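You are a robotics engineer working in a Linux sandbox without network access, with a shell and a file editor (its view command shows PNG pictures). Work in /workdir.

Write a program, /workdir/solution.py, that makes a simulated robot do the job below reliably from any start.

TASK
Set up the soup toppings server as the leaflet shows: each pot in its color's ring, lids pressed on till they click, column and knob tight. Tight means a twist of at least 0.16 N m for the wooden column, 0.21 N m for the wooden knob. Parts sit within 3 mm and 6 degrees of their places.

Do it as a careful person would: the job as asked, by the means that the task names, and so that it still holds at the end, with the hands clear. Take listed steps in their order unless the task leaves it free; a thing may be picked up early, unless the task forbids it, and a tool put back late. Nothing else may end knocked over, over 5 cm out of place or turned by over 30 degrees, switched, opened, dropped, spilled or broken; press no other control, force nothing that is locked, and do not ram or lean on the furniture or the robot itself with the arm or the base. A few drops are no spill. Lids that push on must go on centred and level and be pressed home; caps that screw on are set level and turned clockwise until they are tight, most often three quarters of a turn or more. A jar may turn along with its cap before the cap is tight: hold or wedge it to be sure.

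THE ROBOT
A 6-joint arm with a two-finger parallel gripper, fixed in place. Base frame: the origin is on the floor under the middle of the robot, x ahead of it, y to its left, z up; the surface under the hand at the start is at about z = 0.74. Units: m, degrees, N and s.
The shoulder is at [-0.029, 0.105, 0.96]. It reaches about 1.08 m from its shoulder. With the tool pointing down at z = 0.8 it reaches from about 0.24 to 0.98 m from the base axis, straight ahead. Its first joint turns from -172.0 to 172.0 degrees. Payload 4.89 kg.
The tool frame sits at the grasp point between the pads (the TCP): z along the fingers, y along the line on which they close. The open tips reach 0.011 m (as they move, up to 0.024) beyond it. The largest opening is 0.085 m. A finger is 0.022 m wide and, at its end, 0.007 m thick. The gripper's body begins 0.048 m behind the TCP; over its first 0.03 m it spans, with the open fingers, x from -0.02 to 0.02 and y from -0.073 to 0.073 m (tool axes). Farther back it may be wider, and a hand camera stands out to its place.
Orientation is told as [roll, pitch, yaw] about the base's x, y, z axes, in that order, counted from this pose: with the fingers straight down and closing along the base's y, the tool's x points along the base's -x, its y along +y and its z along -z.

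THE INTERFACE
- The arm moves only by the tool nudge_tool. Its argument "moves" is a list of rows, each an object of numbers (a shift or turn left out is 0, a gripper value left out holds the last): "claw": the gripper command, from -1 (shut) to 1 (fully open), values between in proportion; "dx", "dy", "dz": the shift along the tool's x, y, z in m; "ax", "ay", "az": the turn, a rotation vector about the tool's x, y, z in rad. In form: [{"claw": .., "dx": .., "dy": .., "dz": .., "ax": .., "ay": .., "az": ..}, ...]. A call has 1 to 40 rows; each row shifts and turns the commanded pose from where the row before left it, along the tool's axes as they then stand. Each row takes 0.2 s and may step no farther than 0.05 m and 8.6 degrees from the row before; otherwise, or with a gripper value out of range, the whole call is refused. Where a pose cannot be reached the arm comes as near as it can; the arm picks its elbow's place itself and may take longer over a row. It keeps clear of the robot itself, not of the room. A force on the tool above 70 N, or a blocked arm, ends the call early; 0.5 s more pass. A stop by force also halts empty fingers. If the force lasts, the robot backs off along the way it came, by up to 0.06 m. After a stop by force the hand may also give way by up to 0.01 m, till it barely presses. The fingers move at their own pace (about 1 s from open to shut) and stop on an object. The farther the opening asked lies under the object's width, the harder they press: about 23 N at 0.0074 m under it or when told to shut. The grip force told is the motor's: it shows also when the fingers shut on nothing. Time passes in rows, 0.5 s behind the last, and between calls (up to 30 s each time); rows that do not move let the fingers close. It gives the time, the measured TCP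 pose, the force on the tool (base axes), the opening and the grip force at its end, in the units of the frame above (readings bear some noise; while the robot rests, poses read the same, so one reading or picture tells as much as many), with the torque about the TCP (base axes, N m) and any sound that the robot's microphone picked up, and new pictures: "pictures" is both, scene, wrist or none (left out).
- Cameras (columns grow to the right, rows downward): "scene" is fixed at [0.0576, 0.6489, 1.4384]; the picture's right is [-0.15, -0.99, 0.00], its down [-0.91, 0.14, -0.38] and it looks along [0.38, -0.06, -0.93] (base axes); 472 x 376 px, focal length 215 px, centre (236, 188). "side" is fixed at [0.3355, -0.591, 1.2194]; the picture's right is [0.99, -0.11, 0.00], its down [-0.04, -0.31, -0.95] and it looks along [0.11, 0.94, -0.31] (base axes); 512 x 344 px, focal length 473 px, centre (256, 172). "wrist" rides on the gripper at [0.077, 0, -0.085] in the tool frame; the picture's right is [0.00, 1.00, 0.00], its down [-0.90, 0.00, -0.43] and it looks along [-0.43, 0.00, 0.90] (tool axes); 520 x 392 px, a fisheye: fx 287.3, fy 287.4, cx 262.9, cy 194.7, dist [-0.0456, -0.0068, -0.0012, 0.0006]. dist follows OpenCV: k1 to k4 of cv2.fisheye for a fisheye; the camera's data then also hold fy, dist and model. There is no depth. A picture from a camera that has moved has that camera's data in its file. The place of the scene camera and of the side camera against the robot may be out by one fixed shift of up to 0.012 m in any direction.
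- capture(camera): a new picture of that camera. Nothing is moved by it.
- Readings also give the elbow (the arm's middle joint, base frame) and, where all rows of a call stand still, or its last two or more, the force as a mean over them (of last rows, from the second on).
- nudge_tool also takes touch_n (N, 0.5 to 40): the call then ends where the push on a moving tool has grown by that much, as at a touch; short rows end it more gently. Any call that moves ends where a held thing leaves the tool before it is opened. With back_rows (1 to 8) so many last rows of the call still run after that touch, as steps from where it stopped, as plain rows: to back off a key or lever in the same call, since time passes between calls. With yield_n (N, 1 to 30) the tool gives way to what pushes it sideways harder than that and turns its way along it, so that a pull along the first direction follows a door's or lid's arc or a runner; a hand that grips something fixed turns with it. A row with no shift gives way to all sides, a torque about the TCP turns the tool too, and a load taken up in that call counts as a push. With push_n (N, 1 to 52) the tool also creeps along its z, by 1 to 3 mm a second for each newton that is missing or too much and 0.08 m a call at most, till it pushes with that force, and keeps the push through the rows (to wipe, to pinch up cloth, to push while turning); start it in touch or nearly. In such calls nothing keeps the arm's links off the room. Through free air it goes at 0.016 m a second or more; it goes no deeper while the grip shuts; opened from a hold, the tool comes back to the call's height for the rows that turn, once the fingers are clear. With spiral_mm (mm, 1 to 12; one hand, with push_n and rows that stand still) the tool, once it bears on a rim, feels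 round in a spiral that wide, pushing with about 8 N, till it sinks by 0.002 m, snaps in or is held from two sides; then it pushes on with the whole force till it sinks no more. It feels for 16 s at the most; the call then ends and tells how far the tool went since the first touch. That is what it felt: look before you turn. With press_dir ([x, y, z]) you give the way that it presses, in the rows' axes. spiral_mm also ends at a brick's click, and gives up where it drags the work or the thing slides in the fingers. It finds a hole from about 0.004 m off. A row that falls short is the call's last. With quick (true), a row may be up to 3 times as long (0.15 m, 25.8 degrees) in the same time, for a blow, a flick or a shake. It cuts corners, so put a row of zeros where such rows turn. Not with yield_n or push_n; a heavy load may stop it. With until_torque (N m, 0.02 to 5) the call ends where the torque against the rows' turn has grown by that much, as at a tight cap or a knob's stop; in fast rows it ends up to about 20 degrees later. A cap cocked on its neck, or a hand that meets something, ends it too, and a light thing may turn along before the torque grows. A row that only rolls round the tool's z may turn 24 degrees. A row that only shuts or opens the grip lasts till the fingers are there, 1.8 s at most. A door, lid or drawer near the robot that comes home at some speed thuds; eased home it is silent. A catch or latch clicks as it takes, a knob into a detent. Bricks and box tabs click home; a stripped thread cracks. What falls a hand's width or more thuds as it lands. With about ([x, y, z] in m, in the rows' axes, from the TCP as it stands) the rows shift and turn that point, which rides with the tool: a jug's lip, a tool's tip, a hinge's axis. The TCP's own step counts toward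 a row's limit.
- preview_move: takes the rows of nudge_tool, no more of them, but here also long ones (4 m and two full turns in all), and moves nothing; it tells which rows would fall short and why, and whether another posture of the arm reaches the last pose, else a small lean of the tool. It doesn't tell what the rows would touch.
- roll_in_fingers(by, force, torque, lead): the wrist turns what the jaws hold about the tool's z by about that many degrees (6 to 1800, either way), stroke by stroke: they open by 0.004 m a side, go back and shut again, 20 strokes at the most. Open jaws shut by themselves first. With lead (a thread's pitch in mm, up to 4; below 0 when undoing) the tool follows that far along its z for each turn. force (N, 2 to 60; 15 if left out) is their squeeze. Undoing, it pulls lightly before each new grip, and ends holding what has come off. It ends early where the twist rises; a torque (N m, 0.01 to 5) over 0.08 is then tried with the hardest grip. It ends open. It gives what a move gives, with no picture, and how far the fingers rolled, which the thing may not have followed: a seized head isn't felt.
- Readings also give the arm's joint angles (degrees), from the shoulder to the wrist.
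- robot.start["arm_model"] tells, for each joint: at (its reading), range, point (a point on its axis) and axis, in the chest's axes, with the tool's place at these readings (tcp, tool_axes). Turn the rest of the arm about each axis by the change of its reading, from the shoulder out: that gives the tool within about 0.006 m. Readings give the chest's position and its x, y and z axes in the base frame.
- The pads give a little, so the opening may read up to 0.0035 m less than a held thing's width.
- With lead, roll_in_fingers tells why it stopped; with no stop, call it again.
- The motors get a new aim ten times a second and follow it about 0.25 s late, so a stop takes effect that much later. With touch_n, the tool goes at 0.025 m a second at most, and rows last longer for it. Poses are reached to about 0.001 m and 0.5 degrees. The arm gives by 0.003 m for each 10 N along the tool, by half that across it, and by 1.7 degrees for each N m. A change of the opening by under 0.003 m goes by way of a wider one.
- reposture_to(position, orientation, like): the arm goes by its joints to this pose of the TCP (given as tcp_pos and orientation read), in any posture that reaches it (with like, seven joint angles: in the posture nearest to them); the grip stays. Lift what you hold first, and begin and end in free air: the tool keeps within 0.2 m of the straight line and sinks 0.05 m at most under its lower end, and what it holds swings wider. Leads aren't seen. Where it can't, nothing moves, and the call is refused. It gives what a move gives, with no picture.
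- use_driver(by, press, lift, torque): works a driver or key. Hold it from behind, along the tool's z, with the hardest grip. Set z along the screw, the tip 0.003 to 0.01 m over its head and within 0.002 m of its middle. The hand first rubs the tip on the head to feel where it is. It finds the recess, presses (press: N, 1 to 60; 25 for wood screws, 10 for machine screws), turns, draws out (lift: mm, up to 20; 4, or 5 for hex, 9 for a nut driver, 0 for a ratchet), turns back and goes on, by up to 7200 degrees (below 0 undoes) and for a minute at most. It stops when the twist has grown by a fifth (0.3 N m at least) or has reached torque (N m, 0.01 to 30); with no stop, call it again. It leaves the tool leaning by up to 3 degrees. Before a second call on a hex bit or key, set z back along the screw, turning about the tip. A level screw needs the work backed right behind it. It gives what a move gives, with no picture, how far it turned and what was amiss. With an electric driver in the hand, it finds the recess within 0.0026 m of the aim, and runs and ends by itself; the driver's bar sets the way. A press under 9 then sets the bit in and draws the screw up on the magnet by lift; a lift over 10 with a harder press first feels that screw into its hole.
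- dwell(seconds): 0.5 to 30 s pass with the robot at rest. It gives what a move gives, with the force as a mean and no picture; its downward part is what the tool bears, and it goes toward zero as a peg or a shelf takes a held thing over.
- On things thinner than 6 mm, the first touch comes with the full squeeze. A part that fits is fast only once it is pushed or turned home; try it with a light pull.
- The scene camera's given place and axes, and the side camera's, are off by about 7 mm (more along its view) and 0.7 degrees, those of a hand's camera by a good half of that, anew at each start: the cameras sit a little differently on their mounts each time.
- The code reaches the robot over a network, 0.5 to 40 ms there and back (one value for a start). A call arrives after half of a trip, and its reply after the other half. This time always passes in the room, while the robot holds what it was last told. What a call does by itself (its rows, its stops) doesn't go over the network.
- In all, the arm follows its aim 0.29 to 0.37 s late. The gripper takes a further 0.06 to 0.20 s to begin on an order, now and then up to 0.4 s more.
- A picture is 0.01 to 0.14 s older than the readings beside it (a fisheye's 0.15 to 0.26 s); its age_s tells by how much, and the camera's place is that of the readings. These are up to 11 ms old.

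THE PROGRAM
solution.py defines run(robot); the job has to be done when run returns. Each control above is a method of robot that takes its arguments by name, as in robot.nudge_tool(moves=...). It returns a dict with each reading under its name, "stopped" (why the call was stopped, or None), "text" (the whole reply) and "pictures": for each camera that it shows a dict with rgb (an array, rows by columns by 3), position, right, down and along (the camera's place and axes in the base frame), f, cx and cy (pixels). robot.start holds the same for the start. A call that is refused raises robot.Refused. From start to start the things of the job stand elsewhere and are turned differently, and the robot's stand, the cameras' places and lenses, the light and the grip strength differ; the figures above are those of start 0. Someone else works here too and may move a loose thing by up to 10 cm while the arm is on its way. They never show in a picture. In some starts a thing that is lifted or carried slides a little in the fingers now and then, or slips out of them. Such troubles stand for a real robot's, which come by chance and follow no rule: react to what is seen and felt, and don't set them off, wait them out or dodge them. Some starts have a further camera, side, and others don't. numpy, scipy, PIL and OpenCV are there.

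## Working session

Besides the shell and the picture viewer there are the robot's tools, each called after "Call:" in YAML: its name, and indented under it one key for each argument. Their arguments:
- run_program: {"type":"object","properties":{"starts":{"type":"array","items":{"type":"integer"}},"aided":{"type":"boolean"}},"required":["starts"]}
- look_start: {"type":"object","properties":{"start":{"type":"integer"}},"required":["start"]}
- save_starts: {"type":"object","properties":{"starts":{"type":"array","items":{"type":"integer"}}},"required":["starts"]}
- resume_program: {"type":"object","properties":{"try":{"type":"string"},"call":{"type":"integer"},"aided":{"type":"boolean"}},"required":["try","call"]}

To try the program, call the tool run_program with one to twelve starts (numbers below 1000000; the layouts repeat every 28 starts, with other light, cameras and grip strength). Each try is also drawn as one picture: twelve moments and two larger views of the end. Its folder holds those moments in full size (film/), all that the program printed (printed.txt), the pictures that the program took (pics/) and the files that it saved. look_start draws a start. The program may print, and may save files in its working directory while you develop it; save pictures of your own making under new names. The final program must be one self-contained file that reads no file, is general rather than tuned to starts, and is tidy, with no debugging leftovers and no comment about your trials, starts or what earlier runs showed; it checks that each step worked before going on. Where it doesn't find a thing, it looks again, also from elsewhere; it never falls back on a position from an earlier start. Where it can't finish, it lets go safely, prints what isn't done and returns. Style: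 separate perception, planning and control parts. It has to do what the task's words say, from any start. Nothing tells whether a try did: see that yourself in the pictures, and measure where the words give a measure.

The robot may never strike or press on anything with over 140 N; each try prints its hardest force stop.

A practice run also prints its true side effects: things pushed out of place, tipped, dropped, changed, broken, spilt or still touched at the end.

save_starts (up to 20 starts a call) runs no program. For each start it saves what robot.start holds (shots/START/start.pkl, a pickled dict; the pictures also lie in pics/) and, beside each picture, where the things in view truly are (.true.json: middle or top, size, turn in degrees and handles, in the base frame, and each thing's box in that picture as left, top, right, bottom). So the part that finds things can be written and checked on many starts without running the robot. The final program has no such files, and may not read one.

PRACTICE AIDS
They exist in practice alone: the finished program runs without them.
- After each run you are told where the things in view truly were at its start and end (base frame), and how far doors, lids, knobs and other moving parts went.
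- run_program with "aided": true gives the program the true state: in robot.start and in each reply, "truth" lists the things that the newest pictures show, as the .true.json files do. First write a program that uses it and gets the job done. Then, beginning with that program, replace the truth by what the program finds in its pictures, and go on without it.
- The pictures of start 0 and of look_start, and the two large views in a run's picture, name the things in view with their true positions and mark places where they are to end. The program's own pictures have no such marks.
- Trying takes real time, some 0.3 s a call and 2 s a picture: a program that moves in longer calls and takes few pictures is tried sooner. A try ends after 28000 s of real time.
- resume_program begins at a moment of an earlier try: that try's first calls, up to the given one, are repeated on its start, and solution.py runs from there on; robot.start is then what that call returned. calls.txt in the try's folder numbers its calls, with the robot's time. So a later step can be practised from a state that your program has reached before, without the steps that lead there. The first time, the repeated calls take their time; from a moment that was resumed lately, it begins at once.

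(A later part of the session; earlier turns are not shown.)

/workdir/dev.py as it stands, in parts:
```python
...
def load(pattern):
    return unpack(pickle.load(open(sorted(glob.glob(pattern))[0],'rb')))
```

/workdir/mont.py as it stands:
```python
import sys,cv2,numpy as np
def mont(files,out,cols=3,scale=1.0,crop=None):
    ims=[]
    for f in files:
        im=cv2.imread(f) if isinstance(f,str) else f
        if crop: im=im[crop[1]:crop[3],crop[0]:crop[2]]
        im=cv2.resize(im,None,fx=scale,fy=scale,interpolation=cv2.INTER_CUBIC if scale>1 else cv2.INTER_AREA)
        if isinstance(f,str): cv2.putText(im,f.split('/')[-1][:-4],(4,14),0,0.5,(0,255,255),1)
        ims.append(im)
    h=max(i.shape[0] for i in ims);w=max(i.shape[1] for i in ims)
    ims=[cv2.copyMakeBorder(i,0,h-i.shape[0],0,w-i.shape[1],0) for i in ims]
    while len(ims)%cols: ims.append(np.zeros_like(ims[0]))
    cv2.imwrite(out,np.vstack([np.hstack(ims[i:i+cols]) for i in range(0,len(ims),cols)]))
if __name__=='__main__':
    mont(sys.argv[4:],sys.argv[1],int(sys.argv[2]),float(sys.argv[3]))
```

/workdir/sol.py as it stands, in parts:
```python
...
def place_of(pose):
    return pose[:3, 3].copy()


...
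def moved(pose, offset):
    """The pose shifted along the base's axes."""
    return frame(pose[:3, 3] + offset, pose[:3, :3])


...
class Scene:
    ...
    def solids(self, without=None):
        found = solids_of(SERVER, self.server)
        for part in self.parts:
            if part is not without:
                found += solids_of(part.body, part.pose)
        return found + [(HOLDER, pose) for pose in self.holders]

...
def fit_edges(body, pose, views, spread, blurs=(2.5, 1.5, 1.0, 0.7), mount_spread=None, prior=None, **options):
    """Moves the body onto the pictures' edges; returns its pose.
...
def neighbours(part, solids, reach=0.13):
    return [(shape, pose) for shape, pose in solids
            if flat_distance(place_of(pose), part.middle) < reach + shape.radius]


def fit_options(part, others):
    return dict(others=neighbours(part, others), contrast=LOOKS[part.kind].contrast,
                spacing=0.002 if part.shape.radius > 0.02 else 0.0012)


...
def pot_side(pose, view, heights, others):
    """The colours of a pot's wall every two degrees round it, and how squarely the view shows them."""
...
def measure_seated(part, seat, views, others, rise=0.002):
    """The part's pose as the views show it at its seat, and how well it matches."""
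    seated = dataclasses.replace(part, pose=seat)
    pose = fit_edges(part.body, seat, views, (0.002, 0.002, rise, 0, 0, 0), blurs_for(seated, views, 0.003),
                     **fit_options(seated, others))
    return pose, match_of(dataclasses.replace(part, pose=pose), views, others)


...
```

View /workdir/v/v1.png

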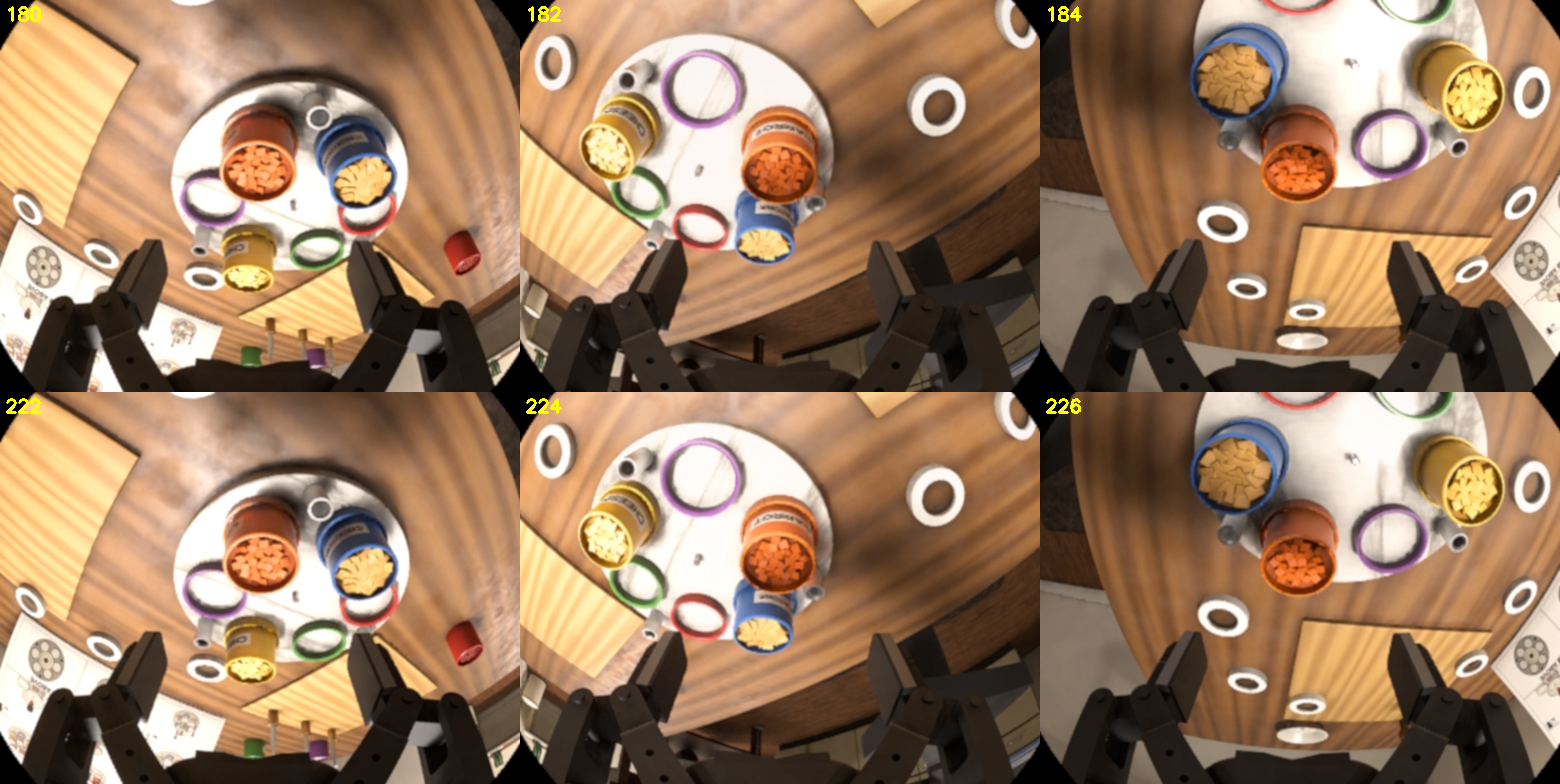

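```bash
cd /workdir; grep -l read_label t_*.py; sed -n 1,75p src/d_camera.py; ls runs/037_start66/ | grep -v "^d0" ; ls runs/037_start66/pics | head -5; cat runs/037_start66/pics/$(ls runs/037_start66/pics | grep wrist.json | sed -n 30p); head -c 600 runs/037_start66/printed.txt
```

```text
# ======================================================================================
# Perception: cameras and edge fitting
# ======================================================================================

class View:
    """One picture with its camera. For the hand camera, mount corrects the camera's given pose."""

    def __init__(self, picture, tool=None, opening=None, mount=None):
        self.rgb = np.asarray(picture["rgb"])
        self.image = cv2.GaussianBlur(self.rgb.astype(np.float32), (0, 0), 0.6)
        axes = np.array([picture["right"], picture["down"], picture["along"]], float).T
        self.given = frame(picture["position"], Rotation.from_matrix(axes).as_matrix())
        self.mount = np.eye(4) if mount is None else mount
        self.focal = np.array([picture["f"], picture.get("fy", picture["f"])], float)
        self.centre = np.array([picture["cx"], picture["cy"]], float)
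        self.dist = picture["dist"] if picture.get("model") == "fisheye" else None
        self.tool, self.opening = tool, opening

    def free(self):
        """The pixels that show the room, not the gripper or the lens's rim."""
        rows, cols = self.rgb.shape[:2]
        pixels = np.mgrid[:rows:4, :cols:4][::-1].transpose(1, 2, 0) + 1.5
        free = self.in_picture(pixels, 2) & ~self.behind_gripper(self.eye + self.rays(pixels))
        free = cv2.erode(free.astype(np.float32), np.ones((3, 3)))
        return cv2.resize(free, (cols, rows), interpolation=cv2.INTER_NEAREST)

    def masked(self, solids):
        """This view without the pixels that the solids cover."""
        view = copy.copy(self)
        view.free = self.free.copy()
        for shape, pose in solids:
            pixels = self.project(apply(pose, shape.hull))
            if self.in_picture(pixels).any():
                cv2.fillConvexPoly(view.free, cv2.convexHull(pixels.astype(np.int32)), 0)
        return view

    def from_tool(self):
        """This view with the tool's frame in place of the base frame."""
        view = copy.copy(self)
        view.given, view.tool = inverse(self.tool) @ self.given, np.eye(4)
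        return view

    @property
    def pose(self):
        return self.given @ self.mount

    @property
    def eye(self):
        return place_of(self.pose)

    def _bend(self, theta):
        square = theta * theta
        k = self.dist
        return 1 + square * (k[0] + square * (k[1] + square * (k[2] + square * k[3])))

    def project(self, points):
        q = apply(inverse(self.pose), points)
        if self.dist is None:
            scale = 1 / np.maximum(q[..., 2], 1e-3)
        else:
            r = np.maximum(np.hypot(q[..., 0], q[..., 1]), 1e-9)
            theta = np.minimum(np.arctan2(r, q[..., 2]), 1.6)
            scale = theta * self._bend(theta) / r
        return self.centre + self.focal * q[..., :2] * scale[..., None]

    def rays(self, pixels):
        xy = (np.asarray(pixels, float) - self.centre) / self.focal
        if self.dist is None:
            depth = np.ones(xy.shape[:-1])
        else:
            bent = np.maximum(np.linalg.norm(xy, axis=-1), 1e-9)
            theta = bent
            for _ in range(8):
calls.txt
film
film.png
pics
printed.txt
solution.py
trace.txt
000_scene.json
000_scene.png
000_side.json
000_side.png
000_wrist.json
{"position": [0.2576, 0.5574, 0.9907], "right": [-0.9988, 0.049, -0.0004], "down": [0.0442, 0.9017, 0.43], "along": [0.0214, 0.4294, -0.9028], "f": 287.3, "cx": 262.9, "cy": 194.7, "fy": 287.4, "dist": [-0.0456, -0.0068, -0.0012, 0.0006], "model": "fisheye", "age_s": 0.236}#46 The blue pot slipped out of the fingers; looking for it.
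#137 The orange pot slipped out of the fingers; looking for it.
#531 The column took a twist of 0.28 N m.
#653 The knob took a twist of 0.36 N m.
calls 761 pics 153 cpu 93 wall 895 mem 438
```

```bash
cd /workdir; ls; ls runs | tail -20; grep -n "def read_label" -A60 src/e_find.py
```

```text
__pycache__
build.sh
cache
calib.pkl
calls.sh
dbg.sh
dbg_head.py
det.py
dev.py
devlib.py
e1.py
e2.py
e3.py
e4.py
e5.py
e6.py
e7.py
ed.py
ends.py
exp.sh
exp_head.py
geo.py
hand.py
mont.py
pc.py
pd.py
pics
plain_026.py
pr.sh
pz.py
runs
shots
sol.py
solution.py
spoonvar.py
src
src_bak17
src_bak18
src_bak20
src_bak21
src_bak22
src_bak23
src_bak27
src_bak30
src_bak34
start0
t_a1.py
t_a2.py
t_a3.py
t_a4.py
t_a5.py
t_a6.py
t_a7.py
t_a8.py
t_a9.py
t_b2.py
t_b3.py
t_b4.py
t_b5.py
t_b6.py
t_b7.py
t_b8.py
t_b9.py
t_bowl.py
t_c1.py
t_c2.py
t_d1.py
t_d2.py
t_d3.py
t_d4.py
t_d5.py
t_d6.py
t_d7.py
t_d8.py
t_dark.py
t_dark2.py
t_dark3.py
t_det.py
t_e1.py
t_e2.py
t_f1.py
t_f2.py
t_g1.py
t_hold.py
t_lid.py
t_plan.py
t_r1.py
t_rim.py
t_s1.py
t_s2.py
t_s3.py
t_s4.py
t_sp.py
t_surv.py
t_v1.py
t_v10.py
t_v11.py
t_v12.py
t_v13.py
t_v2.py
t_v3.py
t_v4.py
t_v5.py
t_v6.py
t_v7.py
t_v8.py
t_v9.py
t_w1.py
t_w2.py
t_x1.py
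t_x2.py
t_y0.py
t_y1.py
t_y2.py
t_y3.py
t_y4.py
t_z1.py
t_z2.py
tr.sh
v
var.sh
variant.py
variant2.py
y0.txt
y1.txt
035_start19
035_start2
035_start23
035_start27
035_start7
035_start9
036_start10
036_start18
036_start22
036_start25
036_start3
037_start63
037_start66
037_start67
037_start68
037_start69
037_start70
037_start71
037_start72
038_start69
495:def read_label(part, views, others):
496-    """The pot's pose turned so that the label lies on its -y, and whether the views settle that."""
497-    total, weight, options = np.zeros(180), np.zeros(180), fit_options(part, others)
498-    for view in views:
499-        pose = fit_edges(part.body, part.pose, [view], (0.001, 0.001, 0, 0, 0, 0), (1.5, 0.8), **options)
500-        rgb, w = pot_side(pose, view, (0.020, 0.023, 0.026, 0.029, 0.038, 0.041), neighbours(part, others))
501-        band, wall = chroma(rgb[:4].mean(axis=0)), chroma(rgb[4:].mean(axis=0))
502-        paper = ramp(np.linalg.norm(band - wall, axis=1) / np.maximum(np.linalg.norm(wall, axis=1), 0.3), 0.25, 0.7)
503-        total, weight = total + paper * w ** 2, weight + w ** 2
504-    yaws = np.arange(0, 360, 0.5)
505-    label = ramp(np.abs(wrap(np.arange(0, 360, 2) - yaws[:, None] + 90)), LABEL_ARC / 2 + 3, LABEL_ARC / 2 - 3)
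506-    misfit = np.sum(weight * (label - total / np.maximum(weight, 1e-9)) ** 2, axis=1)
507-    yaw = np.degrees(np.angle(np.sum(np.exp(1j * np.radians(yaws) - (misfit - misfit.min()) / 0.5))))
508-    margin = misfit[np.abs(wrap(yaws - yaw)) > 9].min() - misfit.min()
509-    return part.pose @ turn("z", yaw), float(margin)
510-
511-
512-def is_credible(part, scene, without=None):
513-    """Whether the part, as measured, matches the pictures, rests on the table or a board, and overlaps nothing."""
514-    axis = apply(part.pose, np.linspace(0.1, 0.9, 4)[:, None] * part.shape.height * UP)
515-    gap = min(shape.distance(apply(inverse(pose), axis)).min() for shape, pose in scene.solids(without))
516-    return (part.match >= LOOKS[part.kind].match and -0.007 < part.lowest - scene.table < BOARD + 0.007
517-            and gap > 0.5 * part.shape.outline[1, 0])
518-
519-
520-def candidates(kind, views, plan, scene, count, lying, without=None):
521-    """One after the other, credible parts of this kind, standing or lying, where no known thing is."""
522-    others, spot = scene.solids(without), spot_lying if lying else spot_standing
523-    allowed = free_cells(kind, views, plan, scene, without)
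524-    for pose in spot(kind, [view.masked(others) for view in views], plan, scene.table, allowed, count):
525-        part = Part(kind, pose, in_holder=kind == "spoon" and not lying, strayed=without is not None)
526-        shown = best_views(part, views)
527-        if len(shown) > 1:
528-            part = measure(part, shown, scene, without, 1.0 if without else LOOKS[kind].match + 0.08)
529-            if is_credible(part, scene, without):
530-                part.pose = moved(part.pose, max(scene.table - part.lowest, 0) * UP)
531-                yield part
532-
533-
534-def distinct(parts):
535-    """The parts, best match first, without those that lie where a better one does."""
536-    parts = sorted(parts, key=lambda part: -part.match)
537-    return [part for i, part in enumerate(parts)
538-            if all(flat_distance(part.middle, other.middle) > part.shape.radius + 0.01 for other in parts[:i])]
539-
540-
541-def detect(kind, views, plan, scene, count):
542-    """Up to count more parts of this kind, best first; those that stand are sought first."""
543-    found = []
544-    for lying in (False, True)[:1 + bool(LOOKS[kind].lying)]:
545-        for part in candidates(kind, views, plan, scene, count + (3 if lying else 15), lying):
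546-            found = distinct(found + [part])
547-            if len(found) >= count and found[count - 1].match > LOOKS[kind].match + 0.05:
548-                return found[:count]
549-    return found[:count]
550-
551-
552-def whereabouts(part, views, plan, scene):
553-    """The part as it may now stand or lie, the likeliest guess first."""
554-    found = [guess for lying in (False, True)[:1 + bool(LOOKS[part.kind].lying)]
555-             for guess in candidates(part.kind, views, plan, scene, 4 if lying else 6, lying, part)]
```

```bash
cd /workdir; grep -n "label" src/*.py | head -60; cat pc.py; cat dev.py
```

```text
src/c_parts.py:8:# In the leaflet the pots' labels face its -y, and the spoons' bowls spread along its x.
src/e_find.py:495:def read_label(part, views, others):
src/e_find.py:496:    """The pot's pose turned so that the label lies on its -y, and whether the views settle that."""
src/e_find.py:505:    label = ramp(np.abs(wrap(np.arange(0, 360, 2) - yaws[:, None] + 90)), LABEL_ARC / 2 + 3, LABEL_ARC / 2 - 3)
src/e_find.py:506:    misfit = np.sum(weight * (label - total / np.maximum(weight, 1e-9)) ** 2, axis=1)
src/k_lookout.py:176:            part.pose, _ = read_label(part, part.views, self.scene.solids(part))
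src/m_task.py:395:    def label_error(self, pot, ring):
src/m_task.py:396:        """Measures where the pot stands in its ring; returns by how much its label is turned from the leaflet's way."""
src/m_task.py:405:            pose, margin = read_label(pot, pot.views, others)
src/m_task.py:423:        """Turns a pot or a spoon on its seat till its label or its bowl faces the way that the leaflet shows."""
src/m_task.py:426:                error, width = self.label_error(part, seat_in_server), HANDLING["pot"].width
"""pc.py run_start call call ... : montage of the pictures taken at these calls"""
import sys,cv2,glob,os,re
from mont import mont
def pics(run):
    fs=sorted(glob.glob(f'runs/{run}/pics/*wrist.png'),key=lambda f:int(os.path.basename(f).split('_')[0]))
    calls=[int(l[1:].split()[0]) for l in open(f'runs/{run}/trace.txt') if l.startswith('#') and ' PIC' in l]
    return dict(zip(calls[::-1],fs[::-1]))
if __name__=='__main__':
    m=pics(sys.argv[1]); ims=[]
    for c in map(int,sys.argv[2:]):
        k=min(m,key=lambda x:abs(x-c)); im=cv2.imread(m[k]); cv2.putText(im,str(k),(5,20),0,0.6,(0,255,255),2); ims.append(im)
    mont(ims,'v/v1.png',3)
from sol import *
import pickle, json, glob
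from mont import mont
R0=np.diag([-1.,1,-1])
def toolpose(r): return frame(r['tcp_pos'],Rotation.from_euler('xyz',r['orientation'],degrees=True).as_matrix()@R0)
def mkview(r,mount=None): return View(r['pictures']['wrist'],toolpose(r),r['gripper_width'],mount)
def overlay(view,items,scale=3,size=None,others=(),centre=None):
    im=cv2.resize(view.rgb[:,:,::-1],None,fx=scale,fy=scale,interpolation=cv2.INTER_CUBIC)
    allp=[]
    for body,pose in items:
        p,_=visible_edges(body,pose,view,others,0.002)
        uv=(view.project(p)+0.5)*scale-0.5; allp.append(uv)
        for u in uv: cv2.circle(im,(int(u[0]*16),int(u[1]*16)),10,(255,255,0),-1,cv2.LINE_AA,4)
    if size:
        allp=np.concatenate(allp)
        c=(allp.min(0)+allp.max(0))/2 if len(allp) else (view.project(place_of(items[0][1]))*scale)
        if centre is not None: c=view.project(np.array(centre,float))*scale
        M=np.float32([[1,0,int(size/2-c[0])],[0,1,int(size/2-c[1])]])
        im=cv2.warpAffine(im,M,(size,size))
    return im
def fit_dims(make,x0,views,sig,blurs=(2,1.5,1,0.7,0.7),**kw):
    """make(x)->(body,pose). dims through numeric derivative of unfiltered edge points"""
    x=np.array(x0,float);sig=np.array(sig,float)
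    for blur in blurs:
        N=np.diag(1/sig**2);data=[]
        body,pose=make(x)
        for v in views:
            p,t=visible_edges(body,pose,v,(),0.0015)
            if len(p)<4: continue
            pr=EdgeProbe(v,p,t,np.ceil(2.5*blur+1),kw.get('contrast',10))
            def allpts(b,po):
                return np.concatenate([apply(po@l,s.edges(apply(inverse(po@l),v.eye),0.0015)[0]) for s,l in b if s.rims or s.sides])
            from scipy.spatial import cKDTree
            J=[]
            for i in range(len(x)):
                y=x.copy();y[i]+=1e-3;q=allpts(*make(y));_,j=cKDTree(q).query(p)
                J.append(np.clip(np.sum((q[j]-p)*pr.gain,1)/1e-3,-10,10))
            data.append((pr,np.array(J).T))
        ch=np.zeros(len(x))
        for _ in range(15):
            A=N.copy();b=-(x-x0)/sig**2
            for pr,J in data:
                t,w=pr.pull(J@ch,blur);A+=(J.T*w)@J/2;b+=(J.T*w)@t/2
            ch=np.linalg.solve(A,b)
        x=x+ch
    return x,np.sqrt(np.diag(np.linalg.inv(A)))
def truth(s):
    th={}
    for c in ['scene','side','wrist']:
        for t in json.load(open(f'shots/{s%28}/pics/000_{c}.true.json'))['things']: th[(t['name'],tuple(t['centre']))]=t
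    return list(th.values())
SURV=[1,2,3,4,5,6,7,8,9,10,11,12,15,16,19,21]
def survey(s,mount=None):
    log=pickle.load(open(glob.glob(f'runs/01[12]_start{s}/log.pkl')[0],'rb'))
    return [mkview(d,mount) for n,k,d in log if d.get('pictures')]
def tpose(t):
    return shift(*t['centre'])@turn('z',t['yaw'])
def tserver(s):
    t=[t for t in truth(s) if 'server' in t['name']][0]
    return shift(*t['centre'][:2],.762)@turn('z',t['yaw'])
def mstr(m): return f"{np.round(m[:3,3]*1000,1)} {np.round(np.degrees(Rotation.from_matrix(m[:3,:3]).as_rotvec()),2)}"
np.set_printoptions(suppress=True,linewidth=200,precision=4)
def unpack(x):
    if isinstance(x,list): return [unpack(y) for y in x]
    if isinstance(x,tuple) and x and isinstance(x[0],str):
        if x[0]=='view':
            v=View.__new__(View);v.__dict__.update(x[2]);v.rgb=cv2.imdecode(x[1],1);v.image=cv2.GaussianBlur(v.rgb.astype(np.float32),(0,0),0.6);return v
        if x[0]=='part': return Part(**{k:unpack(v) for k,v in x[1].items()})
        if x[0]=='scene': return Scene(x[1],x[2],unpack(x[3]),*x[4:])
    return x
def load(pattern):
    return unpack(pickle.load(open(sorted(glob.glob(pattern))[0],'rb')))
```

```bash
cd /workdir; sed -n 455,510p src/e_find.py; sed -n 385,460p src/m_task.py; sed -n 165,185p src/k_lookout.py; cat dbg_head.py; ls runs/037_start66 | head -50
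```

```text
        ends = best.pose, best.pose @ part.shape.overturned
        best.pose = max(ends, key=lambda pose: roughness(pose, views, neighbours(part, others)))
    return best


def pot_side(pose, view, heights, others):
    """The colours of a pot's wall every two degrees round it, and how squarely the view shows them."""
    points = apply(pose, np.array([circle(0.0252, height, 180) for height in heights]))
    facing = np.sum(unit(view.eye - points) * (circle(1.0, 0, 180) @ pose[:3, :3].T), axis=2)
    weight = ramp(facing, 0.15, 0.8) * view.shows(points)
    for shape, where in others:
        back = inverse(where)
        weight[weight > 0] *= ~shape.hides(apply(back, points[weight > 0]), apply(back, view.eye))
    return view.sample(view.project(points)), weight.min(axis=0) / np.linalg.norm(view.eye - place_of(pose))


def pot_tints(part, others):
    """How well the pot's wall matches each colour."""
    total, count = np.zeros(len(HUES)), 1e-6
    for view in part.views:
        rgb, weight = pot_side(part.pose, view, (0.008, 0.011, 0.039, 0.042), neighbours(part, others))
        total += [np.sum(tint(rgb, colour).mean(axis=0) * weight) for colour in HUES]
        count += weight.sum()
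    return total / count


def coloured_like(part, guesses, scene):
    """Those of the guesses that look like the part, and not much more like another pot; the likest first."""
    if part.kind != "pot":
        return guesses
    own, found = list(HUES).index(part.colour), []
    for guess in guesses:
        guess.tints = pot_tints(guess, scene.solids(part))
        apart = {pot: np.linalg.norm(guess.tints - pot.tints) for pot in scene.all_of("pot")}
        # Seen from above, a wall mirrors the wood and may look grey; a clear outline then has to do.
        if (guess.tints[own] > 0.05 or guess.match > 0.45) and apart[part] < max(2 * min(apart.values()), 0.3):
            found.append(guess)
    return sorted(found, key=lambda guess: -guess.match - guess.tints[own])


def read_label(part, views, others):
    """The pot's pose turned so that the label lies on its -y, and whether the views settle that."""
    total, weight, options = np.zeros(180), np.zeros(180), fit_options(part, others)
    for view in views:
        pose = fit_edges(part.body, part.pose, [view], (0.001, 0.001, 0, 0, 0, 0), (1.5, 0.8), **options)
        rgb, w = pot_side(pose, view, (0.020, 0.023, 0.026, 0.029, 0.038, 0.041), neighbours(part, others))
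        band, wall = chroma(rgb[:4].mean(axis=0)), chroma(rgb[4:].mean(axis=0))
        paper = ramp(np.linalg.norm(band - wall, axis=1) / np.maximum(np.linalg.norm(wall, axis=1), 0.3), 0.25, 0.7)
        total, weight = total + paper * w ** 2, weight + w ** 2
    yaws = np.arange(0, 360, 0.5)
    label = ramp(np.abs(wrap(np.arange(0, 360, 2) - yaws[:, None] + 90)), LABEL_ARC / 2 + 3, LABEL_ARC / 2 - 3)
    misfit = np.sum(weight * (label - total / np.maximum(weight, 1e-9)) ** 2, axis=1)
    yaw = np.degrees(np.angle(np.sum(np.exp(1j * np.radians(yaws) - (misfit - misfit.min()) / 0.5))))
    margin = misfit[np.abs(wrap(yaws - yaw)) > 9].min() - misfit.min()
    return part.pose @ turn("z", yaw), float(margin)

        unloaded, twists, most = self.regrip(part, 180), [0.0, 0.0], 0.0
        arm.roll(90, pace=3, until_torque=tight)
        while most < 1.6 * tight and len(twists) < 32:
            arm.roll(2.5)
            twists.append(arm.twist(1) - unloaded)
            most = max(most, np.mean(twists[-3:]))
        print("TIGHT", part.name, round(most, 3), round(unloaded, 3), np.round(twists[2:], 2))
        print(f"The {part.name} took a twist of {most:.2f} N m.")
        return most > tight + 0.05

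    def label_error(self, pot, ring):
        """Measures where the pot stands in its ring; returns by how much its label is turned from the leaflet's way."""
        seat, others = self.scene.server @ ring, self.scene.solids(pot)
        ahead = yaw_of(seat) + 90 - self.bearing_of(pot.middle)
        for asides in ((-55, 55), (180,), (0,)):
            yaws = sorted((wrap(ahead + aside) for aside in asides), key=abs)
            pot.views += self.look_at(pot.middle, [(yaw, -15, 0, 0.2) for yaw in yaws])
            pose, _ = measure_seated(pot, seat, pot.views, others, rise=0.0)
            offset = place_of(pose) - place_of(seat)
            pot.pose = moved(seat, offset * min(0.7, RING_PLAY / (np.linalg.norm(offset) + 1e-9)))
            pose, margin = read_label(pot, pot.views, others)
            if margin > 3:
                break
        print("LABEL", pot.name, round(wrap(yaw_of(pose) - yaw_of(seat)), 1), round(margin, 1), len(pot.views), np.round(offset * 1000, 1))
        pot.views = []
        return wrap(yaw_of(pose) - yaw_of(seat)) if margin > 1 else 0.0

    def turn_back(self, part, angle, width):
        """Turns a seated part clockwise where it stands, by as much of the angle as the hand can."""
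        tool = self.planner.choose_stroke(part, angle)
        if self.grasp(part, tool, width + 0.0105, width):
            angle = self.planner.roll_room(part, tool, angle)
            self.arm.roll(angle, pace=10)
            self.arm.set_opening(HANDLING[part.kind].release)
            self.withdraw()
            part.pose = part.pose @ turn("z", -angle)

    def face_ahead(self, part, seat_in_server):
        """Turns a pot or a spoon on its seat till its label or its bowl faces the way that the leaflet shows."""
        for _ in range(4):
            if part.kind == "pot":
                error, width = self.label_error(part, seat_in_server), HANDLING["pot"].width
            else:
                error, width = wrap(yaw_of(part.pose) - yaw_of(self.scene.server)), BOWL_THICKNESS
            if abs(error) < 3.5:
                return
            self.turn_back(part, error, width)
            if not self.check_seated(part):
                self.install(part, seat_in_server)


# ======================================================================================
# Task: the leaflet's steps
# ======================================================================================

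class Assembly(Fitter):
    """The steps of the leaflet, in its order."""

    def easiest(self, kind, seat_of):
        """Of the loose parts of this kind, the one that can be gripped best."""
        def cost(part):
            grip = self.planner.choose_grip(part, self.scene.server @ seat_of(part), self.arm.pose)
            return grip.cost if grip else np.inf

        self.need_all(kind)
        return min(self.scene.loose(kind), key=cost)

    def set_pots(self):
        def ring_of(pot):
            return RING_PLACES[list(HUES).index(pot.colour)]

        for _ in range(COUNTS["pot"]):
            pot = self.easiest("pot", ring_of)
            self.install(pot, ring_of(pot))
            self.face_ahead(pot, ring_of(pot))

        yaws = sorted((wrap(lengthways + aside) for aside in (-40, 40, 180)), key=abs, reverse=True)
        return self.look_at(part.middle, [(yaw, -15, 0, 0.19) for yaw in yaws], part)

    def confirm(self, part, views):
        """Whether close views show the part about where it is thought to be; if so, it is measured in them."""
        views = [view for view in views if share_in_sight(part.body, part.pose, [view], self.scene.solids(part)) > 0.4]
        seen = examine(part, views, self.scene) if views else None
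        if seen is None:
            return False
        part.pose, part.views, part.match = seen.pose, seen.views, seen.match
        if part.kind == "pot" and not part.lying:
            part.pose, _ = read_label(part, part.views, self.scene.solids(part))
        if part.kind != "spoon":
            return True
        if part.in_holder:
            pose, match = read_bowl(part, views, play=0.0009)
            part.pose = frame(place_of(part.pose), pose[:3, :3])
        else:
            part.pose, match = measure_fallen_spoon(part, views, self.scene)
        print("INBOWL", round(match, 2))
        if match > BOWL_MATCH or (part.in_holder and self.check_spoon(part)):


# ---- development wrapper
import pickle, time, traceback
class LogRobot:
    def __init__(s,r): s.r=r; s.start=r.start; s.Refused=r.Refused; s.n=0; s.f=open('trace.txt','w'); s.pics=0; s.truth={}; s.t0=time.time()
    def __getattr__(s,name):
        def f(**kw):
            import sys
            d=getattr(s.r,name)(**kw); s.n+=1
            fr=sys._getframe(1); st=[]
            while fr and fr.f_code.co_name not in ('run','_run'):
                st.append(fr.f_code.co_name); fr=fr.f_back
            st=[x for x in st if x not in('call','run_rows','<lambda>','<listcomp>')][:4][::-1]
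            o={k:v for k,v in kw.items() if k not in('moves','pictures')}
            if d.get('pictures'):
                s.pics+=1
                for t in (d.get('truth') or {}).get('things',[]) if isinstance(d.get('truth'),dict) else d.get('truth') or []: s.truth[t['name']]=t
            print(f"#{s.n} t{d['t']} W{time.time()-s.t0:.0f} {'>'.join(st)} r{len(kw.get('moves',[]))} {o if o else ''} {d['tcp_pos']} {d['orientation']} F{d.get('mean force',d['force'])} T{d['ft_torque']} w{d['gripper_width']}",'PIC' if d.get('pictures') else '',(d['stopped'] or '').split(';')[0].replace('the force on the tool changed by as much as was asked','touch'),d.get('heard') or '',file=s.f,flush=True)
            return d
        return f
import builtins
def print(*a,**k):
    if 'file' in k: return builtins.print(*a,**k)
    builtins.print('   >>',*a,file=ROBOT.f,flush=True)
    if not (isinstance(a[0],str) and a[0].isupper()) and not str(a[0]).startswith('Done') and not ('RATE' in globals() and 'slipped' in a[0]): builtins.print(f'#{ROBOT.n}',*a)
def dump(name,*things):
    import zlib
    def pack(x):
        if isinstance(x,View): return ('view',cv2.imencode('.png',x.rgb)[1],{k:v for k,v in x.__dict__.items() if k not in('rgb','image','free')})
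        if isinstance(x,Part): return ('part',{k:pack(v) for k,v in x.__dict__.items()})
        if isinstance(x,Scene): return ('scene',x.server,x.leaflet,[pack(dataclasses.replace(p,views=[])) for p in x.parts],x.holders,x.clearings,x.table_top)
        if isinstance(x,list): return [pack(y) for y in x]
        return x
    pickle.dump([pack(t) for t in things],open(f'd{ROBOT.n:04d}_{name}.pkl','wb'))
_examine=examine
def examine(part,views,scene):
    dump('examine',part,views,scene); s=_examine(part,views,scene)
    print('EXAMINE',part.name,np.round(place_of(part.pose),4),'NONE' if s is None else f'{np.round((place_of(s.pose)-place_of(part.pose))*1000,1)} {"P"*part.perched} t{tilt_of(s.pose):.0f} m{s.match:.2f}')
    return s
_measure_hold=measure_hold
def measure_hold(part,hold,view):
    dump('hold',part,hold,view); h=_measure_hold(part,hold,view)
    print('HOLD',part.name,np.round((place_of(h)-place_of(hold))*1000,1),f'{angle_between(h[:3,2],hold[:3,2]):.1f}')
    return h
TRUE=[None]
_msh=measure_spoon_hold
def measure_spoon_hold(hold,views):
    dump('spoonhold',hold,views,TRUE[0]); h,s=_msh(hold,views[-3:])
    print('SPOONHOLD',views[-1].opening,np.round((place_of(h)-place_of(hold))*1000,1))
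    if TRUE[0] is not None:
        e=views[-1].tool[:3,:3]@(place_of(h)-place_of(TRUE[0])); print('SPOONERR',np.round(e*1000,1))
        if np.hypot(*e[:2])>0.010: print('Rescued',np.round(e*1000,1)); return TRUE[0],None
    return h,s
_detect=detect
def detect(kind,views,plan,scene,count):
    if kind=='pot' or len(scene.parts)>=17 and kind!='knob' or any(p.placed for p in scene.parts): dump('detect_'+kind,views,scene,None)
    f=_detect(kind,views,plan,scene,count)
    print('DETECT',kind,count,[f'{np.round(place_of(p.pose),3)} t{tilt_of(p.pose):.0f} m{p.match:.2f}' for p in f])
    return f
_whereabouts=whereabouts
def whereabouts(part,views,plan,scene):
    dump('where_'+part.kind,views,scene,[p is part for p in scene.parts].index(True),plan.xy.mean((0,1)),ROBOT.truth)
    f=_whereabouts(part,views,plan,scene)
    print('WHERE',part.name,[f'{np.round(p.middle,3)} t{tilt_of(p.pose):.0f} m{p.match:.2f}' for p in f])
    return f
_perches=perches
def perches(part,views,centre,scene):
    f=_perches(part,views,centre,scene)
    print('PERCHES',part.name,[f'{np.round(p.middle,3)} t{tilt_of(p.pose):.0f} m{p.match:.2f}' for p in f])
    return f
_measure_seated=measure_seated
def measure_seated(part,seat,views,others,**k):
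    dump('seated',part,seat,views); return _measure_seated(part,seat,views,others,**k)
_choose=Planner.choose_grip
def _choose_grip(self,part,seat,present,shunned=(),purpose='seat'):
    import sys
    g=_choose(self,part,seat,present,shunned,purpose)
    if sys._getframe(1).f_code.co_name=='take': print('GRIP',part.name,purpose,g and f'cost {g.cost:.1f} pitch {angle_between(g.tool[:3,2],-UP):.0f} open {g.opening:.3f} turn {yaw_of(g.turn):.0f}')
    return g
Planner.choose_grip=_choose_grip
_run=run
def run(robot):
    global ROBOT
    ROBOT=LogRobot(robot)
    try: _run(ROBOT)
    except Exception: builtins.print(traceback.format_exc()[-1200:])
    builtins.print(f'calls {ROBOT.n} pics {ROBOT.pics} cpu {time.process_time():.0f} wall {time.time()-ROBOT.t0:.0f} mem {__import__('resource').getrusage(0).ru_maxrss//1024}')
DUMP=dump
calls.txt
d0037_detect_pot.pkl
d0041_examine.pkl
d0060_where_pot.pkl
d0064_examine.pkl
d0068_examine.pkl
d0076_hold.pkl
d0088_seated.pkl
d0092_seated.pkl
d0100_seated.pkl
d0104_seated.pkl
d0108_examine.pkl
d0116_hold.pkl
d0123_seated.pkl
d0127_seated.pkl
d0131_examine.pkl
d0151_where_pot.pkl
d0155_examine.pkl
d0159_examine.pkl
d0167_hold.pkl
d0178_seated.pkl
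d0182_seated.pkl
d0184_seated.pkl
d0186_seated.pkl
d0194_seated.pkl
d0198_seated.pkl
d0206_seated.pkl
d0210_seated.pkl
d0220_seated.pkl
d0224_seated.pkl
d0226_seated.pkl
d0228_seated.pkl
d0236_seated.pkl
d0240_examine.pkl
d0248_hold.pkl
d0260_seated.pkl
d0264_seated.pkl
d0266_seated.pkl
d0268_seated.pkl
d0276_seated.pkl
d0280_seated.pkl
d0285_examine.pkl
d0293_hold.pkl
d0300_seated.pkl
d0304_seated.pkl
d0306_seated.pkl
d0308_seated.pkl
d0313_examine.pkl
d0322_hold.pkl
d0328_seated.pkl
```

```bash
cd /workdir; grep -h "LABEL" runs/037_start*/printed.txt runs/034_start*/printed.txt | head -150
```

```text
(no output)
```

```bash
cd /workdir; grep  "LABEL" runs/037_start*/trace.txt runs/034_start*/trace.txt | sed 's/runs.//; s/.trace.txt: *>> LABEL//' | awk '{printf "%s | ", $0; if (NR%2==0) print ""}' | cut -c1-200 | head -110; ls runs/037_start66 | grep -v pkl; ls runs/037_start66/pics | head; ls runs/037_start66/film
```

```text
037_start63 green pot 23.5 18.6 3 [ 0.1  0.3 -0. ] | 037_start63 green pot 0.3 19.2 3 [ 0.1 -0.5 -0. ] | 
037_start63 purple pot -1.1 30.0 3 [ 0.1  1.2 -0. ] | 037_start63 blue pot -6.9 27.0 3 [-0.6 -0.6 -0. ] | 
037_start63 blue pot 0.3 29.0 3 [-0.8 -0.5 -0. ] | 037_start63 red pot -1.2 29.6 3 [ 0.4 -0.3  0. ] | 
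037_start63 yellow pot 24.2 12.9 3 [0.6 0.2 0. ] | 037_start63 yellow pot -1.1 27.4 3 [1.1 0.4 0. ] | 
037_start63 orange pot -2.2 27.0 3 [-0.7  0.2  0. ] | 037_start66 blue pot 10.8 24.0 3 [-0.1  0.4 -0. ] | 
037_start66 blue pot -1.1 29.3 3 [-0.6  0.4 -0. ] | 037_start66 yellow pot 2.0 23.8 3 [-0.1 -0.2  0. ] | 
037_start66 orange pot 37.5 3.1 5 [-0.3  0.5 -0. ] | 037_start66 orange pot 66.1 3.2 3 [ 0.1  0.6 -0. ] | 
037_start66 orange pot -103.5 4.7 3 [-1.3  0.7 -0. ] | 037_start66 orange pot 39.0 2.3 5 [-0.7  0.6  0. ] | 
037_start66 red pot 48.1 13.1 5 [ 0.6  0.6 -0. ] | 037_start66 red pot -1.4 25.7 3 [ 1.   0.4 -0. ] | 
037_start66 purple pot -1.1 9.4 5 [ 0.5 -1.4 -0. ] | 037_start66 green pot -0.5 85.0 3 [ 0.4  0.2 -0. ] | 
037_start67 green pot 3.5 25.6 3 [ 0.2 -0.3 -0. ] | 037_start67 green pot 0.2 26.7 3 [-0.  -0.2 -0. ] | 
037_start67 purple pot 11.1 18.8 3 [-0.1 -0.3 -0. ] | 037_start67 purple pot -0.6 19.5 3 [ 0.3  0.1 -0. ] | 
037_start67 red pot -0.1 27.2 3 [ 0.6 -0.1  0. ] | 037_start67 blue pot 2.2 23.4 3 [-0.1  0.5  0. ] | 
037_start67 yellow pot 2.3 19.6 3 [0.3 0.2 0. ] | 037_start67 orange pot 61.5 15.9 5 [0.9 0.9 0. ] | 
037_start67 orange pot -2.4 22.8 3 [ 1.4  0.4 -0. ] | 037_start68 purple pot -3.4 23.7 3 [-1.  -0.3 -0. ] | 
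037_start68 red pot -0.7 26.2 3 [ 0.1 -0.4 -0. ] | 037_start68 green pot -1.0 24.9 3 [0.4 0.2 0. ] | 
037_start68 orange pot -0.5 26.6 3 [ 1.1 -0.1 -0. ] | 037_start68 yellow pot -33.7 5.4 3 [-0.5 -0.1  0. ] | 
037_start68 yellow pot 1.7 26.6 3 [-0.5  0.3  0. ] | 037_start68 blue pot 4.7 29.7 3 [ 0.8  0.3 -0. ] | 
037_start68 blue pot 0.4 28.5 3 [ 0.8  0.7 -0. ] | 037_start69 red pot 0.9 32.0 3 [-0.3 -0.3 -0. ] | 
037_start69 green pot -0.2 32.2 3 [-0.3 -0.1 -0. ] | 037_start69 blue pot -2.9 32.2 3 [-0.1 -0.3 -0. ] | 
037_start69 purple pot 1.5 35.3 3 [-0.2 -0.6 -0. ] | 037_start69 orange pot -1.7 32.1 3 [-0.2 -0.8 -0. ] | 
037_start69 yellow pot 0.3 32.8 3 [-0.5  0.2  0. ] | 037_start70 orange pot -2.7 33.7 3 [ 0.3 -0.3  0. ] | 
037_start70 green pot 0.1 30.2 3 [ 0. -1. -0.] | 037_start70 purple pot -0.2 29.7 3 [ 0.4 -0.2 -0. ] | 
037_start70 red pot -2.0 31.5 3 [ 0.4 -0.2  0. ] | 037_start70 yellow pot 7.0 28.9 3 [ 0.8 -0.3  0. ] | 
037_start70 yellow pot -0.4 30.6 3 [0.8 0.2 0. ] | 037_start70 blue pot -2.3 32.8 3 [ 1.2 -0.2  0. ] | 
037_start71 purple pot 0.1 15.1 3 [ 0.4  0.3 -0. ] | 037_start71 orange pot -2.3 21.1 3 [-0.3  0.7  0. ] | 
037_start71 green pot -1.8 15.5 3 [-0.7  0.8  0. ] | 037_start71 red pot -1.2 23.9 3 [ 0.1 -0.2  0. ] | 
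037_start71 yellow pot 0.7 17.1 3 [-0.3  0.3  0. ] | 037_start71 blue pot -6.2 23.8 3 [-0.3  0.3  0. ] | 
037_start71 blue pot -0.4 26.0 3 [ 0.2 -0.4  0. ] | 037_start72 orange pot 2.9 29.7 3 [-0.5 -0.5 -0. ] | 
037_start72 purple pot 0.5 29.8 3 [-0.3 -0.4 -0. ] | 037_start72 blue pot 22.0 16.9 3 [ 0.1  0.1 -0. ] | 
037_start72 blue pot 0.3 34.6 3 [ 0.2 -0.7 -0. ] | 037_start72 green pot -26.6 8.1 3 [ 0.2  0.4 -0. ] | 
037_start72 green pot 0.8 32.5 3 [-0.3  0.8 -0. ] | 037_start72 yellow pot -0.5 25.3 3 [ 0.1  0.7 -0. ] | 
037_start72 red pot -1.5 29.0 3 [ 0.6 -0.1 -0. ] | 034_start55 green pot 14.8 20.3 3 [-0.1  0.1 -0. ] | 
034_start55 green pot 0.1 23.8 3 [ 0.  -0.1 -0. ] | 034_start55 red pot 2.5 26.5 3 [-0.7 -0.6 -0. ] | 
034_start55 yellow pot -1.8 21.4 3 [ 0.7  1.1 -0. ] | 034_start55 blue pot -1.4 23.9 3 [-0.8  0.4 -0. ] | 
034_start55 purple pot -0.5 24.9 3 [-0.2 -0.6 -0. ] | 034_start55 orange pot -4.3 23.3 3 [-0.3  0.6  0. ] | 
034_start55 orange pot -0.4 23.0 3 [0.2 1.2 0. ] | 034_start56 red pot 1.2 23.4 3 [ 0.6 -0.7  0. ] | 
034_start56 yellow pot -24.4 12.0 3 [-0.3 -0.7  0. ] | 034_start56 yellow pot 1.2 27.4 3 [ 0.3 -0.6  0. ] | 
034_start56 blue pot 3.3 31.7 3 [ 0.1 -1.   0. ] | 034_start56 purple pot 2.5 19.9 3 [-0.4 -0.7 -0. ] | 
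034_start56 green pot 0.0 17.3 3 [ 0.4  0.6 -0. ] | 034_start56 orange pot 2.4 20.9 3 [-0.8  0.5  0. ] | 
034_start57 orange pot 1.9 29.7 3 [-0.5 -0.7 -0. ] | 034_start57 yellow pot 0.8 29.5 3 [-0.3 -0.   0. ] | 
034_start57 green pot -2.4 25.1 3 [-0.2 -0.4 -0. ] | 034_start57 blue pot -0.1 31.2 3 [-0.4 -0.6 -0. ] | 
034_start57 red pot 5.3 28.2 3 [ 0.3 -0.3  0. ] | 034_start57 red pot 0.2 30.4 3 [-0.  -0.3 -0. ] | 
034_start57 purple pot 4.0 31.1 3 [ 0.4 -0.7 -0. ] | 034_start57 purple pot 0.1 30.9 3 [ 0.6 -0.9 -0. ] | 
034_start58 blue pot 0.9 30.7 3 [0.3 0.6 0. ] | 034_start58 green pot 2.0 28.1 3 [ 0.5 -0.1  0. ] | 
034_start58 red pot 1.5 31.6 3 [ 0.1 -0.2  0. ] | 034_start58 purple pot 0.1 31.2 3 [-0.5  0.5  0. ] | 
034_start58 yellow pot 1.9 27.8 3 [ 0.3 -0.   0. ] | 034_start58 orange pot -1.5 29.8 3 [0.4 0.5 0. ] | 
034_start59 red pot 23.5 11.2 3 [-0.  -0.7  0. ] | 034_start59 red pot -1.0 23.5 3 [ 0.2 -0.6  0. ] | 
034_start59 blue pot 46.7 12.8 5 [ 0.6 -0.4  0. ] | 034_start59 blue pot 0.1 24.8 3 [-0.3 -1.   0. ] | 
034_start59 purple pot 7.5 22.1 3 [-0.  -0.5 -0. ] | 034_start59 purple pot -0.1 22.7 3 [-0.2 -0.9 -0. ] | 
034_start59 yellow pot 2.6 22.9 3 [-0.2 -0.1  0. ] | 034_start59 orange pot -0.7 23.6 3 [0.7 0.8 0. ] | 
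034_start59 green pot 0.3 36.2 3 [1.2 0.7 0. ] | 034_start60 red pot -0.7 25.6 3 [0.  0.2 0. ] | 
034_start60 blue pot 1.2 29.5 3 [0.9 0.4 0. ] | 034_start60 green pot -18.1 12.3 3 [0.2 0.6 0. ] | 
034_start60 green pot 1.0 20.2 3 [-0.1  0.4  0. ] | 034_start60 orange pot -1.6 27.8 3 [0.3 0.8 0. ] | 
034_start60 yellow pot 0.6 26.5 3 [0.3 0.8 0. ] | 034_start60 purple pot -47.1 13.8 6 [-0.6  0.7  0. ] | 
034_start60 purple pot 1.5 28.6 3 [-0.5  0.5 -0. ] | 034_start61 yellow pot 0.1 27.7 3 [-0.8  0.8 -0. ] | 
034_start61 red pot -1.9 25.6 3 [-0.8 -0.1 -0. ] | 034_start61 orange pot 1.3 27.5 3 [-0.1  0.2 -0. ] | 
034_start61 blue pot 0.4 26.1 3 [-0.7  1.1 -0. ] | 034_start61 purple pot 2.5 26.7 3 [ 0.5  0.2 -0. ] | 
034_start61 green pot -1.5 21.0 3 [-0.7 -0.3 -0. ] | 034_start62 red pot 0.9 23.5 3 [ 0.  -0.3 -0. ] | 
034_start62 green pot 2.1 19.0 3 [-1.1  0.5 -0. ] | 034_start62 blue pot 8.7 24.0 3 [-0.5 -0.2 -0. ] | 
034_start62 blue pot -0.0 26.7 3 [-0.6 -0.1 -0. ] | 034_start62 yellow pot 1.7 24.0 3 [-0.6  0.3 -0. ] | 
034_start62 orange pot 1.2 22.7 3 [-0.   0.3 -0. ] | 034_start62 purple pot -34.6 5.9 3 [ 1.1 -1.1 -0. ] | 
034_start62 purple pot -1.3 24.6 3 [ 1.1 -0.2 -0. ] | 
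calls.txt
film
film.png
pics
printed.txt
solution.py
trace.txt
000_scene.json
000_scene.png
000_side.json
000_side.png
000_wrist.json
000_wrist.png
003_wrist.json
003_wrist.png
006_wrist.json
006_wrist.png
00_0s.png
01_39s.png
02_102s.png
03_152s.png
04_217s.png
05_307s.png
06_480s.png
07_667s.png
08_826s.png
09_966s.png
10_1192s.png
11_1364s.png
```

```bash
cd /workdir; grep -n "def chroma" -A8 src/*.py; grep -n "LABEL_ARC" src/*.py; cat > t_l1.py <<'E'
from dev import *
ims=[]
for run,n,sc in (('037_start66',186,159),('037_start66',198,159),('037_start66',210,159),('037_start66',228,159),('037_start66',127,108)):
    part,seat,views=load(f'runs/{run}/d{n:04d}_seated.pkl')
    _,_,scene=load(f'runs/{run}/d{sc:04d}_examine.pkl')
    me=[p for p in scene.parts if p.name==part.name][0]
    others=scene.solids(me)
    pose,_=measure_seated(part,seat,views,others,rise=0.0)
    part.pose=moved(seat,(place_of(pose)-place_of(seat))*0.7)
    options=fit_options(part,others)
    for view in views:
        pose = fit_edges(part.body, part.pose, [view], (0.001, 0.001, 0, 0, 0, 0), (1.5, 0.8), **options)
        hs=np.arange(0.046,0.002,-0.001)
        rgb,_=pot_side(pose,view,hs,[])
        _,w=pot_side(pose, view, (0.020, 0.023, 0.026, 0.029, 0.038, 0.041), neighbours(part, others))
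        im=np.clip(rgb*(w>0)[None,:,None],0,255).astype(np.uint8)[:,:,::-1]
        im=cv2.resize(im,None,fx=2,fy=2,interpolation=cv2.INTER_NEAREST)
        cv2.putText(im,str(n),(2,12),0,0.4,(0,255,255),1)
        ims.append(im)
    while len(ims)%3: ims.append(ims[-1]*0)
mont(ims,'v/v1.png',3)
E
python3 - < t_l1.py
```

```text
src/e_find.py:17:def chroma(rgb):
src/e_find.py-18-    """The colour without its brightness."""
src/e_find.py-19-    levels = np.log(rgb + 8)
src/e_find.py-20-    return levels - levels.mean(axis=-1, keepdims=True)
src/e_find.py-21-
src/e_find.py-22-
src/e_find.py-23-def paleness(rgb):
src/e_find.py-24-    _, saturation, value = to_hsv(rgb)
src/e_find.py-25-    return ramp(saturation, 0.36, 0.22) * ramp(value, 0.15, 0.3)
src/c_parts.py:43:LABEL_ARC = 118.0
src/e_find.py:505:    label = ramp(np.abs(wrap(np.arange(0, 360, 2) - yaws[:, None] + 90)), LABEL_ARC / 2 + 3, LABEL_ARC / 2 - 3)
```

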